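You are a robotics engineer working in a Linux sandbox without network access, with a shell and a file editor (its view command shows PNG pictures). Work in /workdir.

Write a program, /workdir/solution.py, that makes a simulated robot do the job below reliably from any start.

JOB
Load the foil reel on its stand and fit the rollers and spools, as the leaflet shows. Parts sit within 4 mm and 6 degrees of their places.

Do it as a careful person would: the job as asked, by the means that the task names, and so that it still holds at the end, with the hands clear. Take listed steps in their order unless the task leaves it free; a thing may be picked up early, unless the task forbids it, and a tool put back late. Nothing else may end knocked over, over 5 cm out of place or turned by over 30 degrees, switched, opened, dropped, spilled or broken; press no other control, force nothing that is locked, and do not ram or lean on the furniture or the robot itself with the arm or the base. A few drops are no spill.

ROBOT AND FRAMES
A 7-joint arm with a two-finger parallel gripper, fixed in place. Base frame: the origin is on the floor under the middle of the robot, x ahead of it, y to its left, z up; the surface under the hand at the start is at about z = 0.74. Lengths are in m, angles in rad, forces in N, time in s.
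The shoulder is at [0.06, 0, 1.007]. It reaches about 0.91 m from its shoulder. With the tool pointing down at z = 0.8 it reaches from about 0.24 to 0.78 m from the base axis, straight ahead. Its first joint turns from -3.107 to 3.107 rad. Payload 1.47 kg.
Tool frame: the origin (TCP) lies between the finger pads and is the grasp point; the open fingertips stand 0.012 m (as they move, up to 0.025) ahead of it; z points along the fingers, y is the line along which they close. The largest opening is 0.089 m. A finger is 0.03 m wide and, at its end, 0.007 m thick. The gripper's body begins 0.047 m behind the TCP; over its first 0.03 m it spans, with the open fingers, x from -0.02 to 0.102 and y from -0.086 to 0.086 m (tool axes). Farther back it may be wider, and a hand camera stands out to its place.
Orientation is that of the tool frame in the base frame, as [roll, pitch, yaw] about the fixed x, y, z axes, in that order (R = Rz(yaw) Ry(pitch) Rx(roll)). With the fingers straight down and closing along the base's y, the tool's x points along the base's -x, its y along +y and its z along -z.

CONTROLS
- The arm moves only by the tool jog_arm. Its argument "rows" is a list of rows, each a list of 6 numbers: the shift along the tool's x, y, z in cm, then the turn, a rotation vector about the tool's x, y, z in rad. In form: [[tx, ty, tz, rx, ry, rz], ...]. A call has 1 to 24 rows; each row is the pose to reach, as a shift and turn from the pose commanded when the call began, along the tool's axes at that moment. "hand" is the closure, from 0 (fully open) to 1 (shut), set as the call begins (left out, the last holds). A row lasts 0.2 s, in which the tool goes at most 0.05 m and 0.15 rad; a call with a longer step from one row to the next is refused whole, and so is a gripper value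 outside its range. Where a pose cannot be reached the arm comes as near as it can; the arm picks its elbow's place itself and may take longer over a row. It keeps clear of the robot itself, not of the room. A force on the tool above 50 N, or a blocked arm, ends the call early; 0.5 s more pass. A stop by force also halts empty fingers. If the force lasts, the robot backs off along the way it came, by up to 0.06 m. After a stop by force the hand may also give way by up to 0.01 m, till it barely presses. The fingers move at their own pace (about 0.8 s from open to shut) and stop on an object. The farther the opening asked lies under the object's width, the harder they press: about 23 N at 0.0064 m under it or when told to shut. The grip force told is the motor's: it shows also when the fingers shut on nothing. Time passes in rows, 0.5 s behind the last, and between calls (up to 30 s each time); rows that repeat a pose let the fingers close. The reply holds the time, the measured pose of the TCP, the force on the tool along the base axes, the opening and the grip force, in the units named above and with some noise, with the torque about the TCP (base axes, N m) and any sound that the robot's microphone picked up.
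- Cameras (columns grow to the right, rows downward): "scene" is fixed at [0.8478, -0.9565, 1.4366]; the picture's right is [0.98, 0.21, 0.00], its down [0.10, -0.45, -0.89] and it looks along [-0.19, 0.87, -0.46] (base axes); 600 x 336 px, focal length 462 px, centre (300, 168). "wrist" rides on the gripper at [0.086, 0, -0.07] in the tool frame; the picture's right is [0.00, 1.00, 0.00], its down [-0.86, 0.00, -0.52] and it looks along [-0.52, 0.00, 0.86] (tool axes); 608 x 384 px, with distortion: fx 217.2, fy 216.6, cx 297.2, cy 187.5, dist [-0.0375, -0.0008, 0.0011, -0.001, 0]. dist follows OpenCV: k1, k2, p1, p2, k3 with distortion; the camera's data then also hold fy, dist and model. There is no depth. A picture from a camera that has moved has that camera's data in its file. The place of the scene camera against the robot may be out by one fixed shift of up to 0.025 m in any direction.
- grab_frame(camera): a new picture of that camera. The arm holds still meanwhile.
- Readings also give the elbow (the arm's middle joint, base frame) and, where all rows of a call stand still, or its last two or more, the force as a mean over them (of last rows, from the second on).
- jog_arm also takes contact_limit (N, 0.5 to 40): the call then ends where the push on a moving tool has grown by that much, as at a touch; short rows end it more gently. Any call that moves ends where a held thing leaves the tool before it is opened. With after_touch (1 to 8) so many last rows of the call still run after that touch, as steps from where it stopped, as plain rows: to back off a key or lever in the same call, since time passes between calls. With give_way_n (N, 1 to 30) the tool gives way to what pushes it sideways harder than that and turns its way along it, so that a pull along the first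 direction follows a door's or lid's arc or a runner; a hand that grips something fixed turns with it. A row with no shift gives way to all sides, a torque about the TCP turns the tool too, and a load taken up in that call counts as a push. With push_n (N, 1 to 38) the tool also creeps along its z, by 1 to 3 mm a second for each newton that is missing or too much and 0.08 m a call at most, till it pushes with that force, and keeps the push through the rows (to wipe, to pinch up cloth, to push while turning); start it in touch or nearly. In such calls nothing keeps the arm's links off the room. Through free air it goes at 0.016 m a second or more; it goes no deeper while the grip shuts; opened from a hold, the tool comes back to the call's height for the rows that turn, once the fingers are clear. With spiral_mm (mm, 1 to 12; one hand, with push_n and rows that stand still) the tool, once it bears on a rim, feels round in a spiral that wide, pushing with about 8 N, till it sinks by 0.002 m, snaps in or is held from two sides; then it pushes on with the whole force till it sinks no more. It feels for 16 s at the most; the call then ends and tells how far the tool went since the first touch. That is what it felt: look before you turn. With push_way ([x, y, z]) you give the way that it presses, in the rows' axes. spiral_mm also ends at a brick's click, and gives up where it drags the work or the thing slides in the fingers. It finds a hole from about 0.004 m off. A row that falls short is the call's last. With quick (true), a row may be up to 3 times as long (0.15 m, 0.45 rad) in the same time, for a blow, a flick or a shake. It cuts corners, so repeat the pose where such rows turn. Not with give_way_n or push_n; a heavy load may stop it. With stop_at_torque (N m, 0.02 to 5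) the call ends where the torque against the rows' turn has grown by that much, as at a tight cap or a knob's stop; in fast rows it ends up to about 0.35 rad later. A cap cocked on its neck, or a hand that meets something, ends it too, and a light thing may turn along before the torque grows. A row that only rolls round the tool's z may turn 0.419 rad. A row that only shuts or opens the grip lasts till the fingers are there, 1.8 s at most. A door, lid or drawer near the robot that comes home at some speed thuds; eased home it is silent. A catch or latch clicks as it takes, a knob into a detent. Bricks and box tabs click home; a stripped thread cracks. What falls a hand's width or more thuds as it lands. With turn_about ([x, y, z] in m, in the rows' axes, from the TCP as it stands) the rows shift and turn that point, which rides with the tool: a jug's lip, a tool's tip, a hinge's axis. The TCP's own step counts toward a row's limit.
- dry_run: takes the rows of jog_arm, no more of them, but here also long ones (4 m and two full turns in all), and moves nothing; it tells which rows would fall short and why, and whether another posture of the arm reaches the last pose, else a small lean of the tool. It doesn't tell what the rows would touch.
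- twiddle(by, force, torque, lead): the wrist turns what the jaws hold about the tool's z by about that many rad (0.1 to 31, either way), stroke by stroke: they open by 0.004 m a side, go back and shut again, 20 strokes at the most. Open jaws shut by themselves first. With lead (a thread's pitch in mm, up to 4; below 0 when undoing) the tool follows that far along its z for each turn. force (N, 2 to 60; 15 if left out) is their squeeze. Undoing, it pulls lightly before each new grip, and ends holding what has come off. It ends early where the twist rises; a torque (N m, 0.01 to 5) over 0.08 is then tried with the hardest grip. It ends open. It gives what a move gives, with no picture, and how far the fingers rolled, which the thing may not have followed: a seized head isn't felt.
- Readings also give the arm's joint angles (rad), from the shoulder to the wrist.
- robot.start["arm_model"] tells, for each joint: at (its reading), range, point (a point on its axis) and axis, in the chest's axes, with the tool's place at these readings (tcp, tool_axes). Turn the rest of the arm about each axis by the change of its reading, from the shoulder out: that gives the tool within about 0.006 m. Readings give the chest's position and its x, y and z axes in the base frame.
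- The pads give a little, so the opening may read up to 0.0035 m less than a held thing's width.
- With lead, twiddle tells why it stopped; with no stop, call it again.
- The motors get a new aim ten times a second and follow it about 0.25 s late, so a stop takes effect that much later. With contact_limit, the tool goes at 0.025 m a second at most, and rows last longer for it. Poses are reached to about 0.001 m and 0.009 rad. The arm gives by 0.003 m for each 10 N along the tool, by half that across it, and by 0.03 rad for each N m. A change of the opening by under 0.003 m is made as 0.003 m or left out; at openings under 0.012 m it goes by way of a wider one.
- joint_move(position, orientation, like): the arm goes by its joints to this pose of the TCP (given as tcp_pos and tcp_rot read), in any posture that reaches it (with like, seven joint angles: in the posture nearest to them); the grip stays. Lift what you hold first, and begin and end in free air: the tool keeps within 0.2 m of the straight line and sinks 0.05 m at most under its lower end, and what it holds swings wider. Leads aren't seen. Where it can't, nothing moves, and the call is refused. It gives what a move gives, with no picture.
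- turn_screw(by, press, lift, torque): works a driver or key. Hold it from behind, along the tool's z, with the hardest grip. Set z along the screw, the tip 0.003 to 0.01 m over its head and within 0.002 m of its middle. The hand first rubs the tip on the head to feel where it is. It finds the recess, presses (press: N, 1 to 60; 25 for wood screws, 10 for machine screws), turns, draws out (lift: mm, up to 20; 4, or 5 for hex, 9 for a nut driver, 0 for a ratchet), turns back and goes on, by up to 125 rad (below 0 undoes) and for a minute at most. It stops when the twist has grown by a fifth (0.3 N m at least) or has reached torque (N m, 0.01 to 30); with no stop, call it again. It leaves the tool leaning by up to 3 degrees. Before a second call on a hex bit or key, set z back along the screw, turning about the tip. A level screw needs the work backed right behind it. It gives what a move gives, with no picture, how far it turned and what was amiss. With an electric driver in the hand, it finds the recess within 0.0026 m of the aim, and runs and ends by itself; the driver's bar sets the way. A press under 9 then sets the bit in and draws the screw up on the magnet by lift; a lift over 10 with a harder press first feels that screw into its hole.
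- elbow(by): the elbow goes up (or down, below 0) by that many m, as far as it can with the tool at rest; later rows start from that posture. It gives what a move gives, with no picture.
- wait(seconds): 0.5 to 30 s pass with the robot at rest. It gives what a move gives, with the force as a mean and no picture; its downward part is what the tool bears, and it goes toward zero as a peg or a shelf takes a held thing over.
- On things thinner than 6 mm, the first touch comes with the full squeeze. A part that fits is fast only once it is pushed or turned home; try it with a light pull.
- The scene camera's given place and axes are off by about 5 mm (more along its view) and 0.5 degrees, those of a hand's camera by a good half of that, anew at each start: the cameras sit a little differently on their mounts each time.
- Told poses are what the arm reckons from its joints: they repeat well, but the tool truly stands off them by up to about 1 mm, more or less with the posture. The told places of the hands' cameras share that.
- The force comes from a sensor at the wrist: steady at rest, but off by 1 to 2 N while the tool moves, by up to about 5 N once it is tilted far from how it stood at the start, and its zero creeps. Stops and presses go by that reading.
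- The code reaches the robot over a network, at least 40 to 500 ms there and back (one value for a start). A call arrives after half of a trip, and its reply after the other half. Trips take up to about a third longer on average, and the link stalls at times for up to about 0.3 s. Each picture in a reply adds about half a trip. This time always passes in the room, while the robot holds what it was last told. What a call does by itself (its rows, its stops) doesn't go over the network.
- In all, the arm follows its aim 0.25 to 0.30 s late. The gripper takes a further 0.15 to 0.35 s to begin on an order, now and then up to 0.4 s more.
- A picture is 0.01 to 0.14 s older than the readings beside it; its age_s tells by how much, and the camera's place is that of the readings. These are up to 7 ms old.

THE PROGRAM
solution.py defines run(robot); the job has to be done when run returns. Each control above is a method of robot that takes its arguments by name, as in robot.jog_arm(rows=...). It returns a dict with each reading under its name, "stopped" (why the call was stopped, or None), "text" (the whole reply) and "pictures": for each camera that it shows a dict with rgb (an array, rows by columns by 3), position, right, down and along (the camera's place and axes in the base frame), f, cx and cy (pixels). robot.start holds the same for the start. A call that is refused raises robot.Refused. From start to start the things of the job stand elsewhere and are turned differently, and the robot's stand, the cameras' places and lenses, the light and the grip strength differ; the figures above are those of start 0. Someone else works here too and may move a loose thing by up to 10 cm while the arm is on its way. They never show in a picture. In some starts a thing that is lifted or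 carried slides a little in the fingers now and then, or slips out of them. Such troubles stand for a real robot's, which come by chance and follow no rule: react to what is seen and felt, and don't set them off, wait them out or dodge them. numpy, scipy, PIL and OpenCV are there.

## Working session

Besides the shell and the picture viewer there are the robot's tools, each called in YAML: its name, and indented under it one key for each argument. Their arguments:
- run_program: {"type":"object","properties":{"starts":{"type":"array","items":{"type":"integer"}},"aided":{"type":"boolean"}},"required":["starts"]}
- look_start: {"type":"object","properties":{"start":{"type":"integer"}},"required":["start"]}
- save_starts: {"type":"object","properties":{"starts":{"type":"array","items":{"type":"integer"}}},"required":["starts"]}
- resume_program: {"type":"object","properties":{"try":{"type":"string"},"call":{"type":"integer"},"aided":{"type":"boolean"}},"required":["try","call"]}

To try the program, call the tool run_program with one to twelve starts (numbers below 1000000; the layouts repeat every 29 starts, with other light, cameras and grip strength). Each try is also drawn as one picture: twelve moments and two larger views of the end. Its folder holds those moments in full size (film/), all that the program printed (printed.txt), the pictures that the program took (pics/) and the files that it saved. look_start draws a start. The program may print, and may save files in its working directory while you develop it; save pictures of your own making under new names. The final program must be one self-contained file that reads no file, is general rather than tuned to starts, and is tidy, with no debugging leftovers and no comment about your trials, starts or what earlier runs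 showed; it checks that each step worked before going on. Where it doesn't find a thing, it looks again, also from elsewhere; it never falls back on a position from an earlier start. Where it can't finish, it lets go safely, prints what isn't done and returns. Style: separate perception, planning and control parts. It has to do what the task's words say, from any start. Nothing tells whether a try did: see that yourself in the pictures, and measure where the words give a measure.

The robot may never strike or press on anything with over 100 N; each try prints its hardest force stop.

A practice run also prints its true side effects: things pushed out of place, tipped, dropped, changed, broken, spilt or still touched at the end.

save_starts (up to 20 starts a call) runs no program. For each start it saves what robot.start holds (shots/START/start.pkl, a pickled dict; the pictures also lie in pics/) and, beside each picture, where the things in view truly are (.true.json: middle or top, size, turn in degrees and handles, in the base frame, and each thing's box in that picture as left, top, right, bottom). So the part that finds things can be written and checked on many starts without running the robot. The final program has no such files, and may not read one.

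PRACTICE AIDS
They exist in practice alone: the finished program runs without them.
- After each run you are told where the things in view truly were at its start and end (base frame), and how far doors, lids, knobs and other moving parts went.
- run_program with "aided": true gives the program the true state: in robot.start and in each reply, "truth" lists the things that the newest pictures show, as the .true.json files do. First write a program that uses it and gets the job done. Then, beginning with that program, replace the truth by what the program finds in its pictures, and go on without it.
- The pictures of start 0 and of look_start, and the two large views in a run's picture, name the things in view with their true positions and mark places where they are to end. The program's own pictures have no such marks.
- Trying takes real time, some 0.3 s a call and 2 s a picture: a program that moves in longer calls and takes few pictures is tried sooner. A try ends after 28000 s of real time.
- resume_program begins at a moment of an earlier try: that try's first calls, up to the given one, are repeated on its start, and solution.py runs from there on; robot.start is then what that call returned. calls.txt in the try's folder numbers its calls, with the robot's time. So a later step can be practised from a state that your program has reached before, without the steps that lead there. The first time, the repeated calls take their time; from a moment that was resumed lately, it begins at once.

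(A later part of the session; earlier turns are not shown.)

```bash
cd /workdir; cat src/b_models.py
```

```text
# =============================================================================
# Models of the stand, the parts and the hand
# =============================================================================

TABLE_Z, PLATE_Z = -12.0, 12.0
BOARD_HALF = np.array([440.0, 175.0])
SHAFT_Y, SHAFT_Z, SHAFT_ROOT, SHAFT_TIP = 80.3, 95.0, -115.3, 80.4
PIN_HOLE = np.array([64.5, SHAFT_Y, SHAFT_Z + 6.8])
FEED_X, FEED_HALF = -31.5, 58.6
FORK_Y, FORK_Z = (-9.8, -54.9), 35.6
POST_Y, POST_TOP = -95.0, 46.0


def on_shaft(x, facing=1):
    return frame([x, SHAFT_Y, SHAFT_Z], facing * X, Z)


def stand_solids():
    plate = Prism([(-123, -111.7), (83, -111.7), (94.6, -100.2), (94.6, 120.6), (83, 132.1),
                   (-123, 132.1), (-134.6, 120.6), (-134.6, -100.2)], 0, PLATE_Z)
    flank = [(47.6, PLATE_Z), (31.9, 114.4), (15.1, 128.7)]
    upright = Prism([(SHAFT_Y + y, z) for y, z in flank] + [(SHAFT_Y - y, z) for y, z in flank[::-1]],
                    -128.6, -115.8, ALONG_X)
    solids = [plate, upright, box(FEED_X - 35.1, FEED_X + 35.1, -105, -87, PLATE_Z, PLATE_Z),
              Lathe([(SHAFT_ROOT, 10), (58.7, 10)], at=on_shaft(0)),
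              box(58.7, 70.3, SHAFT_Y - 6.8, SHAFT_Y + 6.8, SHAFT_Z - 6.8, SHAFT_Z + 6.8),
              Lathe([(0, 2.9)], at=shift(PIN_HOLE)),
              Lathe([(70.3, 10), (76.2, 10), (SHAFT_TIP, 5.8)], at=on_shaft(0))]
    tooth = [(4.4, FORK_Z), (11.9, FORK_Z), (11.9, 51.7), (7, 51.7), (4.4, 47.8)]
    for x in (FEED_X - FEED_HALF, FEED_X + FEED_HALF):
        solids.append(box(x - 2.8, x + 2.8, -71.8, 7, PLATE_Z, FORK_Z))
        solids.append(Lathe([(PLATE_Z, 3.9), (POST_TOP - 1.1, 3.9), (POST_TOP, 2.8)], at=shift(x, POST_Y, 0)))
        for fork, side in itertools.product(FORK_Y, (-1, 1)):
            solids.append(Prism([(fork + side * y, z) for y, z in tooth], x - 2.8, x + 2.8, ALONG_X))
    return solids


def holder_solids():
    """The pin's block and the spools' pegs on the board."""
    return [box(160.2, 180, -109.8, -90, 0, 25.8), Lathe([(0, 3)], at=shift(170.1, -99.9, 25.8)),
            Lathe([(0, 3.5), (12.8, 3.5)], at=shift(330.3, 60.3, 0)),
            Lathe([(0, 3.5), (12.8, 3.5)], at=shift(390.3, 60.3, 0))]


def cradle_solids():
    """Rough outlines of the wooden chocks that the larger parts wait in."""
    return [box(-198, -174, -116, -88, 0, 14), box(-190, -182, -127, -77, 0, 8),
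            box(-345, -315, -70, -39, 0, 4), box(-345, -315, -135, -104, 0, 4), box(246, 264, -120, -80, 0, 6),
            box(-241, -187, 48, 92, 0, 18), box(-232, -222, 30, 110, 0, 12),
            box(322, 376, -107, -63, 0, 18), box(357, 367, -125, -45, 0, 12), box(-393, -297, 22, 113, 0, 12)]


STAND, HOLDERS, CRADLES = stand_solids(), holder_solids(), cradle_solids()
BOARD = box(-BOARD_HALF[0], BOARD_HALF[0], -BOARD_HALF[1], BOARD_HALF[1], TABLE_Z, 0)
BOARD_RIM = box(-BOARD_HALF[0], BOARD_HALF[0], -BOARD_HALF[1], BOARD_HALF[1], -1.2, -1.2)
TABLE = box(-1500, 1500, -1200, 900, -200, TABLE_Z)
KEEP_OUT = [Prism([(180, TABLE_Z), (365, 265), (700, 265), (700, TABLE_Z)], -800, 700, ALONG_X),
            box(-1000, -470, -60, 700, TABLE_Z, 45)]  # the leaflet behind the board, the tray beside it


class Kind:
    """A sort of part: its shape, where it may be gripped, and how it comes to rest.

    sections are (from z, to z, radius) of the stretches that the pads may hold;
    rests are (tilt of the part's z from upright, height of its middle).
    """

    def __init__(self, name, profile, bore, sections, rests, reversible, balance=0.0):
        self.name, self.profile, self.bore = name, profile, bore
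        self.sections, self.rests, self.reversible, self.balance = sections, rests, reversible, balance
        self.body = Lathe(profile, bore)
        self.radius = self.body.profile[:, 1].max()
        self.half_length = self.body.profile[-1, 0]
        self.cloud = self.body.surface(max(3.0, self.radius / 6))

    def solid(self, at):
        return Lathe(self.profile, self.bore, at)


def mirrored(half):
    return [(-z, r) for z, r in half[::-1]] + half


CORK = Kind("cork brake disc", mirrored([(3.1, 30), (4, 29.2)]), 10.3, [(-3.2, 3.2, 30)],
            [(90, 30), (0, 4)], True)
CONE = Kind("core cone", [(-36.5, 18), (-14.5, 18), (-14.5, 54), (-9.5, 54), (-9.5, 37.3), (25.6, 37.3), (36.5, 30.9)],
            11.4, [(-9.5, 25.6, 37.3), (-36.5, -14.5, 18)], [(90, 54), (116, 44.4), (31, 40.5), (180, 36.5), (0, 36.5)],
            False, 5.0)
REEL = Kind("foil reel", mirrored([(48, 60)]), 38, [], [(90, 60), (0, 48)], True)
COLLAR = Kind("brass collar", mirrored([(7.1, 19), (8, 18.2)]), 10.2, [(-7.2, 7.2, 19)], [(90, 19), (0, 8)], True)
PIN = Kind("lock pin", [(-27, 7), (-24.6, 9), (-12.1, 9), (-12.1, 3.9), (0.7, 3.9), (0.7, 2.2), (26.9, 2.2)], 0,
           [(-25, -12.5, 9)], [(90, 9), (100, 6.8), (0, 27)], False, -10.0)
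ROLLER = Kind("guide roller", mirrored([(53.4, 11), (53.4, 4), (65.6, 4)]), 0, [(-53, 53, 11)], [(90, 11)], True)
SPOOL = Kind("edge spool", mirrored([(12.8, 9.7), (12.8, 12.9), (15, 12.9)]), 4.5, [(-15, 15, 12.9)],
             [(0, 15), (90, 12.9)], True)


class Part:
    """One part of the job: its seat, the straight run that leads there, and what is known of it."""

    def __init__(self, kind, seat, way, run, cradle=None):
        self.kind, self.seat, self.way, self.run = kind, seat, way, run
        self.cradle = cradle  # where the board has a cradle for it: the first place to look
        self.pose = None      # as last seen; None while it is in the hand or not yet found
        self.seated = False

    def solid(self):
        return self.kind.solid(self.pose)


def job_parts():
    """The parts in the leaflet's order."""
    def threaded(kind, x, cradle, facing=1):
        run = SHAFT_TIP + 10 + kind.half_length - x
        return Part(kind, on_shaft(x, facing), -X, run, frame(cradle, facing * X, Z))

    parts = [threaded(CORK, -111.3, (-186.2, -101.8, 30)), threaded(CONE, -70.8, (-215.5, 70.2, 54)),
             threaded(REEL, -32.3, (-345.4, 67.8, 60)), threaded(CONE, 6.2, (350.6, -85, 54), -1),
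             threaded(COLLAR, 50.7, (255.1, -99.7, 19)), Part(PIN, frame(PIN_HOLE + 0.7 * Z, -Z, X), -Z, 34)]
    for fork, cradle in zip(FORK_Y, (-54.2, -119.3)):
        parts.append(Part(ROLLER, frame([FEED_X, fork, FORK_Z + 4], X, Z), -Z, 26, frame([-330.3, cradle, 11], X, Z)))
    for side in (-1, 1):
        parts.append(Part(SPOOL, shift(FEED_X + side * FEED_HALF, POST_Y, PLATE_Z + 15), -Z, 41))
    return parts


MAX_OPENING, PAD_HALF, PAD_LENGTH, LINK = 89.0, 15.0, 37.0, 55.0


def link_angle(opening):
    return np.arcsin((opening / 2 - 9) / LINK)


def tip_ahead(opening):
    """How far the fingertips stand ahead of the TCP."""
    return LINK * np.cos(link_angle(opening)) - 30


def hull_of_discs(centres, radius):
    angles = np.arange(8) * np.pi / 4
    ring = radius * np.column_stack([np.cos(angles), np.sin(angles)])
    return cv2.convexHull((np.array(centres)[:, None] + ring).reshape(-1, 2).astype(np.float32))[:, 0]


def finger_solids(opening):
    """The pad, its backing and the links of both fingers, in the tool frame."""
    tip = np.array([opening / 2, tip_ahead(opening)])
    swing = link_angle(opening) + rad(22)

    def finger(*corners):
        return tip + np.array(corners) * [1, -1]

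    knuckle = [(35, -91), np.array([35, -91]) + 49.6 * np.array([np.sin(swing), np.cos(swing)]), finger((26, 61))[0]]
    pieces = [(finger((0, 0), (7, 0), (7, 39), (0, 39)), PAD_HALF),
              (finger((7, 7), (14.5, 7), (14.5, 42), (7, 42)), 9),
              (finger((4, 40), (15, 39), (33, 56), (33, 66), (22, 69), (4, 52)), 13),
              (hull_of_discs([(20, -76), finger((11, 46))[0]], 6.5), 14), (hull_of_discs(knuckle, 7.5), 7)]
    return [Prism(polygon * [side, 1], -half, half, ALONG_X) for polygon, half in pieces for side in (-1, 1)]


ACROSS_Y = frame([0, 0, 0], -Y, X)  # turns a solid's xy plane into the xz plane
HOUSING = Prism([(-20, -47), (22, -47), (25, -77), (38, -150), (-38, -150), (-23, -77)], -52, 52, ACROSS_Y)
FITTINGS = [box(-57, -25, -22, 22, -122, -78),
            Prism([(30, -126), (30, -112), (74, -75), (97, -61), (112, -85), (89, -100)], -15, 15, ACROSS_Y)]


@functools.lru_cache(maxsize=None)
def _hand_cloud(opening):
    fingers = [solid.surface(3.5 if k < 4 else 6) for k, solid in enumerate(finger_solids(opening))]
    return np.vstack(fingers + [solid.surface(11) for solid in [HOUSING] + FITTINGS])


def hand_cloud(opening):
    """Points on the hand's surface, in the tool frame."""
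    return _hand_cloud(int(round(opening)))
```

```bash
cd /workdir; cat src/d_planning.py; cat tplan.py
```

```text
# =============================================================================
# Planning
# =============================================================================

class Kinematics:
    """The arm's joints, from the robot's own description; poses are in the base frame."""

    LOW = np.array([-2.9, -1.0, -0.1, 0.5, -2.5, 0.22, -2.85])
    HIGH = np.array([2.9, 1.9, 0.1, 2.95, 2.5, 2.85, 2.85])
    MOVING = [0, 1, 3, 4, 5, 6]  # the third joint stays at zero, which keeps the elbow up

    def __init__(self, start):
        model = start["arm_model"]
        chest = pose(np.array(start["chest axes"], float).T, 1000 * np.array(start["chest position"]))
        self.at = np.array(model["at"])
        self.points = apply(chest, 1000 * np.array(model["point"]))
        self.axes = unit(np.array(model["axis"]) @ chest[:3, :3].T)
        self.tool = tool_pose(start)
        self.shoulder = self.points[1]

    def forward(self, joints):
        """Tool poses, and a point on and the direction of each joint's axis, for rows of joint angles."""
        T = np.tile(np.eye(4), (len(joints), 1, 1))
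        points, axes = [], []
        for point, axis, angle in zip(self.points, self.axes, (joints - self.at).T):
            points.append(T[:, :3, :3] @ point + T[:, :3, 3])
            axes.append(T[:, :3, :3] @ axis)
            cross = np.cross(np.eye(3), axis)
            R = np.eye(3) + np.sin(angle)[:, None, None] * cross + (1 - np.cos(angle))[:, None, None] * (cross @ cross)
            T[:, :3, 3] += np.einsum("nij,nj->ni", T[:, :3, :3], point - R @ point)
            T[:, :3, :3] = T[:, :3, :3] @ R
        return T @ self.tool, np.stack(points, 1), np.stack(axes, 1)

    def track(self, goals, seeds, rounds=25):
        """The joint angles near the seeds that reach the goals, and which of them are usable."""
        joints = np.array(seeds, float)
        joints[:, 2] = 0
        reached = np.zeros(len(joints), bool)
        for _ in range(rounds):
            todo = np.flatnonzero(~reached)
            if not len(todo):
                break
            T, points, axes = self.forward(joints[todo])
            twist = Rotation.from_matrix(goals[todo, :3, :3] @ T[:, :3, :3].transpose(0, 2, 1)).as_rotvec()
            error = np.hstack([(goals[todo, :3, 3] - T[:, :3, 3]) / 300, twist])
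            J = np.concatenate([np.cross(axes, T[:, None, :3, 3] - points) / 300, axes], 2)[:, self.MOVING]
            step = (J @ np.linalg.solve(J.transpose(0, 2, 1) @ J + 2e-4 * np.eye(6), error[..., None]))[..., 0]
            step *= 0.5 / np.maximum(np.abs(step).max(1, keepdims=True), 0.5)
            joints[np.ix_(todo, self.MOVING)] += step
            joints[:, 3] = np.maximum(joints[:, 3], self.LOW[3] - 0.05)
            reached[todo] = np.abs(error).max(1) < 1e-3
        return joints, reached & np.all((joints > self.LOW) & (joints < self.HIGH), 1)

    def solve(self, goals):
        """An easy posture for each goal, and its cost (infinite where there is none)."""
        goals = np.array(goals)
        wrist = goals[:, :3, 3] - 230 * goals[:, :3, 2] - self.shoulder
        heading = np.arctan2(wrist[:, 1], wrist[:, 0])
        outward = np.column_stack([np.cos(heading), np.sin(heading), 0 * heading])
        seeds = np.tile([0, 0.3, 0, 1.6, 0, 1.3, 0], (len(goals), 1))
        seeds[:, 0] = heading
        pointing = goals[:, :3, 2]
        ahead, aside = np.sum(pointing * outward, 1), np.cross(outward, pointing)[:, 2]
        forearm = -0.5 * pointing[:, 2] + 0.87 * ahead
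        seeds[:, 4] = np.arctan2(aside, -0.87 * pointing[:, 2] - 0.5 * ahead) * self.roll_sense
        seeds[:, 5] = np.pi - np.arccos(np.clip(forearm, -0.9, 0.9)) - 0.8
        turned = self.forward(seeds)[0][:, :3, :3].transpose(0, 2, 1) @ goals[:, :3, :3]
        seeds[:, 6] = np.arctan2(turned[:, 1, 0] - turned[:, 0, 1], turned[:, 0, 0] + turned[:, 1, 1])
        joints, _ = self.track(goals, seeds)
        joints[:, 6] = (joints[:, 6] + np.pi) % (2 * np.pi) - np.pi
        joints, usable = self.track(goals, joints, 2)
        margin = np.minimum(joints - self.LOW, self.HIGH - joints)[:, self.MOVING]
        cost = 6 * np.sum(np.maximum(0.4 - margin, 0) ** 2, 1) + 0.05 * joints[:, 4] ** 2
        return joints, np.where(usable, cost, np.inf)

    roll_sense = 1

    def links(self, joints):
        """Centres and radii of balls that cover the wrist and the forearm."""
        T, points, axes = self.forward(joints)
        balls = [(T[:, :3, 3] - back * T[:, :3, 2], 50) for back in (175, 215, 255)]
        balls += [(points[:, 4] - back * axes[:, 4], 55) for back in (70, 150, 230, 310)]
        balls += [(points[:, 4], 72), (points[:, 3], 75)]
        return np.stack([centre for centre, _ in balls], 1), np.array([radius for _, radius in balls])


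class Grasp:
    """A way to hold a part: its pose in the tool frame and the opening at which the pads touch it."""

    def __init__(self, hold, width, cost=0.0):
        self.hold, self.width, self.cost = hold, width, cost


def on_pad(points, tip, margin):
    """The share of the points (tool x and z) that lie on the pad by at least the margin."""
    return np.mean((np.abs(points[:, 0]) < PAD_HALF - margin) & (points[:, 2] < tip - margin)
                   & (points[:, 2] > tip - PAD_LENGTH + margin))


def round_grasps(kind):
    """Grasps across a round stretch, with the tool leaning along the part's axis by various angles."""
    grasps = []
    for (low, high, radius), lean in itertools.product(kind.sections, range(-180, 180, 15)):
        tip, turned = tip_ahead(2 * radius), turn(rad(lean) * Y)
        stretch = np.linspace(max(low, (low + high) / 2 - 18), min(high, (low + high) / 2 + 18), 13)
        for across, deep in itertools.product((-12, -8, -4, 0, 4, 8, 12), (4, 6.5, 10, 14, 18, 22)):
            hold = shift(across, 0, tip - deep) @ turned @ shift(0, 0, -(low + high) / 2)
            line = apply(hold, stretch[:, None] * Z)
            shares = [on_pad(line, tip, margin) for margin in (0, 2, 4, 6)]
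            if shares[0] < 0.65:
                continue
            ends = min(on_pad(line[[0, -1]], tip, 1), 1) if kind is SPOOL else 1
            lever = abs(apply(hold, kind.balance * Z)[0])
            cost = 3 * (1 - np.mean(shares)) + 1.5 * (1 - ends) + 0.01 * lever + 0.3 * abs(np.sin(2 * rad(lean)))
            grasps.append(Grasp(hold, 2 * radius, cost))
    return grasps


def wall_grasps(kind):
    """Grasps of the reel by its wall, one finger in the core, the tool askew so as to pass the shaft."""
    grasps = []
    for skew, deep, camera, inner in itertools.product((0, 35, 40, 45, 50, 55), (4, 8, 12, 16, 24), (-1, 1), (-1, 1)):
        a = rad(skew)
        half_chord = PAD_HALF / np.cos(a) + deep * np.tan(a) / 2
        if half_chord > 31 or (skew == 0 and (camera < 0 or deep < 16)):
            continue
        level = np.sqrt(kind.bore ** 2 - half_chord ** 2)
        width = kind.radius - level
        pointing = np.array([np.sin(a) * camera, 0, -np.cos(a)])
        tip = np.array([camera * (half_chord - PAD_HALF * np.cos(a)), level + width / 2,
                        kind.half_length - deep - PAD_HALF * np.sin(a)])
        tool = frame(tip - tip_ahead(width) * pointing, pointing, -camera * inner * np.cross(Y, pointing))
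        grasps.append(Grasp(invert(tool), width, 6 / deep + 0.01 * skew))
    return grasps


def end_grasps(kind):
    """Grasps by the end faces, good only for moving a part to a better place."""
    width = 2 * kind.half_length
    if width > MAX_OPENING - 12:
        return []
    return [Grasp(frame([across, 0, tip_ahead(width) - deep], side * Y), width, 1 + 4 / deep)
            for across, deep, side in itertools.product((-8, 0, 8), (4, 7, 11), (-1, 1))]


@functools.lru_cache(maxsize=None)
def grasps_of(kind):
    """The grasps of a kind in which no more of the hand than the pads comes near it."""
    grasps = []
    for grasp in wall_grasps(kind) if kind is REEL else round_grasps(kind):
        gap = kind.solid(grasp.hold).distance(hand_cloud(grasp.width + 6)).min()
        if gap > 1.2:
            grasp.cost += 0.4 * max(2.5 - gap, 0)
            grasps.append(grasp)
    return grasps


class Move:
    """A tool pose at which a part is taken or left, with its posture and the opening used there."""

    def __init__(self, tool, joints, cost):
        self.tool, self.joints, self.cost = tool, joints, cost
        self.gape = None


class Planner:
    """Chooses grasps, postures and paths, in the board frame, from what the scene holds."""

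    STAND_OFF = 55.0
    LIFT = 30.0
    FAR = 40.0

    def __init__(self, kinematics, scene):
        self.kinematics, self.scene = kinematics, scene

    def in_base(self, poses):
        return self.scene.board @ np.array(poses)

    def obstacles(self, without=None):
        foot = apply(invert(self.scene.board), self.kinematics.shoulder)
        column = Lathe([(-330, 85), (90, 85)], at=shift(foot))
        parts = [part.solid() for part in self.scene.parts if part.pose is not None and part is not without]
        return [s for s in STAND + HOLDERS if s.reach > 3] + CRADLES + KEEP_OUT + [BOARD, TABLE, column] + parts

    def gap(self, solids, cloud, poses, enough=10.0):
        """The least distance of the cloud, put at each of the poses, from the solids."""
        poses = np.array(poses)
        points = (cloud @ poses[:, :3, :3].transpose(0, 2, 1) + poses[:, None, :3, 3]).reshape(-1, 3)
        cells, member = np.unique(np.floor(points / 32).astype(np.int64) @ [1, 1 << 12, 1 << 24],
                                  return_index=True, return_inverse=True)[1:]
        least = enough
        for solid in solids:
            near = solid.distance(points[cells]) < least + 56
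            if near.any():
                least = min(least, solid.distance(points[near[member]]).min())
        return least

    def arm_gap(self, solids, joints):
        centres, radii = self.kinematics.links(np.array(joints))
        centres = apply(invert(self.scene.board), centres)
        return min((solid.distance(centres) - radii).min() for solid in solids)

    def follow(self, poses, joints):
        """The postures along the poses, starting from joints; None where the arm cannot follow."""
        path, usable = self.kinematics.track(self.in_base(poses), np.tile(joints, (len(poses), 1)))
        return path if usable.all() and np.abs(np.diff(path, axis=0)).max(initial=0) < 0.6 else None

    def options(self, grasps, part_poses, rolls):
        """For each grasp, the reachable tool poses on any of the part poses, cheapest first."""
        spins = np.array([at @ turn(roll * Z) for at in part_poses for roll in rolls])
        tools = spins[None] @ np.array([invert(grasp.hold) for grasp in grasps])[:, None]
        sideways = np.abs(tools[..., 2, 1])
        hopeful = (tools[..., 2, 2] < 0.2) & (tools[..., 2, 3] - 47 * tools[..., 2, 2] - 40 * sideways > TABLE_Z)
        joints, cost = np.zeros(tools.shape[:2] + (7,)), np.full(tools.shape[:2], np.inf)
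        if hopeful.any():
            joints[hopeful], cost[hopeful] = self.kinematics.solve(self.in_base(tools[hopeful]))
        cost += 0.5 * (1 + tools[..., 2, 2]) + 0.3 * sideways
        return [[Move(tools[g, k], joints[g, k], cost[g, k]) for k in np.argsort(cost[g]) if np.isfinite(cost[g, k])]
                for g in range(len(grasps))]

    @staticmethod
    def rolls(at):
        """Turns about the part's axis to try, beginning with its x axis pointing as far up as it can."""
        return np.arctan2(at[2, 1], at[2, 0]) * (abs(at[2, 2]) < 0.95) + rad(np.arange(0, 360, 10))

    @staticmethod
    def line(tool, offset, spacing=9.0):
        count = int(np.linalg.norm(offset) / spacing) + 2
        return [shift(share * np.asarray(offset)) @ tool for share in np.linspace(0, 1, count)]

    def vet(self, move, grasp, kind, solids, carry, spares):
        """What it costs in tight spots to come with open jaws to a held part's pose and to carry it by carry."""
        least = self.gap(solids, hand_cloud(grasp.width), [move.tool])
        if least < 1:
            return np.inf
        back, carried = self.line(move.tool, -self.STAND_OFF * move.tool[:3, 2]), self.line(move.tool, carry)
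        paths = [self.follow(poses, move.joints) for poses in (back, carried)]
        if any(path is None for path in paths) or self.arm_gap(solids, np.vstack(paths)) < 8:
            return np.inf
        least = min(least, self.gap(solids, hand_cloud(grasp.width), carried))
        best = np.inf
        for spare in spares:
            gape = min(grasp.width + spare, MAX_OPENING)
            gap = min(least, self.gap(solids, hand_cloud(gape), back))
            own = self.gap([kind.solid(move.tool @ grasp.hold)], hand_cloud(gape), back)
            cost = 0.08 * max(6 - gap, 0) ** 2 + 0.08 * max(min(spares[0] / 2, 4.5) - own, 0) ** 2
            if min(gap, own) > 1 and cost < best:
                best, move.gape = cost, gape
            if cost == 0:
                break
        return best

    def cheapest(self, moves, vet, ceiling=np.inf):
        best = None
        for move in moves:
            if move.cost >= ceiling:
                break
            move.cost += vet(move)
            if move.cost < ceiling:
                best, ceiling = move, move.cost
        return best

    def seats(self, part):
        return [part.seat, part.seat @ turn(np.pi * X)] if part.kind.reversible else [part.seat]

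    def ends(self, part):
        return [part.pose, part.pose @ turn(np.pi * X)] if part.kind is REEL else [part.pose]

    def take(self, part, grasp, moves, ceiling=np.inf):
        solids = self.obstacles(part)
        return self.cheapest(moves, lambda m: self.vet(m, grasp, part.kind, solids, self.LIFT * Z, (16, 11, 7)), ceiling)

    def leave(self, part, grasp, moves, ceiling=np.inf):
        solids = self.obstacles(part)
        return self.cheapest(moves, lambda m: self.vet(m, grasp, part.kind, solids, -part.run * part.way, (9, 6)), ceiling)

    def plan(self, part):
        """The best grasp that both takes the part from where it is and seats it: (grasp, take, leave)."""
        grasps = grasps_of(part.kind)
        takes = self.options(grasps, self.ends(part), self.rolls(part.pose))
        leaves = self.options(grasps, self.seats(part), self.rolls(part.seat))
        hopes = sorted(((grasp.cost + t[0].cost + s[0].cost, k) for k, (grasp, t, s)
                        in enumerate(zip(grasps, takes, leaves)) if t and s))
        best, ceiling = None, np.inf
        for hope, k in hopes:
            if hope > ceiling - 0.1:
                break
            take = self.take(part, grasps[k], takes[k], ceiling - grasps[k].cost - leaves[k][0].cost)
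            leave = take and self.leave(part, grasps[k], leaves[k], ceiling - grasps[k].cost - take.cost)
            if leave:
                best, ceiling = (grasps[k], take, leave), grasps[k].cost + take.cost + leave.cost
        return best
import sys,pickle,json,time,os
for f in ('a_geometry','b_models','d_planning'): exec(open(f'src/{f}.py').read())
def tool_pose(r): return pose(Rotation.from_euler('xyz',r['tcp_rot']).as_matrix(),1000*np.array(r['tcp_pos']))
st=pickle.load(open('shots/3/start.pkl','rb')); K=Kinematics(st)
rng=np.random.default_rng(0)
q=np.column_stack([rng.uniform(a,b,3000) for a,b in [(-.5,1.7),(-.3,1.2),(0,0),(.6,2.8),(-2,2),(.3,2.5),(-2.7,2.7)]])
T,P,A=K.forward(q); ok=(T[:,2,2]<0.2)&(T[:,2,3]>750)&(T[:,2,3]<1150); T=T[ok]; print(ok.sum())
for s in (1,-1,0):
    K.roll_sense=s; t=time.time(); j,c=K.solve(T); print(s,np.isfinite(c).mean(),time.time()-t)
for q4 in (.3,.4,.45,.5,.6,.7): 
    T,P,A=K.forward(np.array([[0,0,0,q4,0,1,0]])); print(q4,np.linalg.norm(P[0,4]-P[0,1]))
for q5,q6 in ((0,0),(0,1.57),(0,2.5),(1,1.57)):
    T,P,A=K.forward(np.array([[0,.3,0,1.6,q5,q6,0]])); print(q5,q6,T[0,:3,2].round(2),A[0,4].round(2))
for k in (CORK,CONE,REEL,COLLAR,PIN,ROLLER,SPOOL): t=time.time(); print(k.name,len(grasps_of(k)),len(k.cloud),round(time.time()-t,2))
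print(len(hand_cloud(30)))
```

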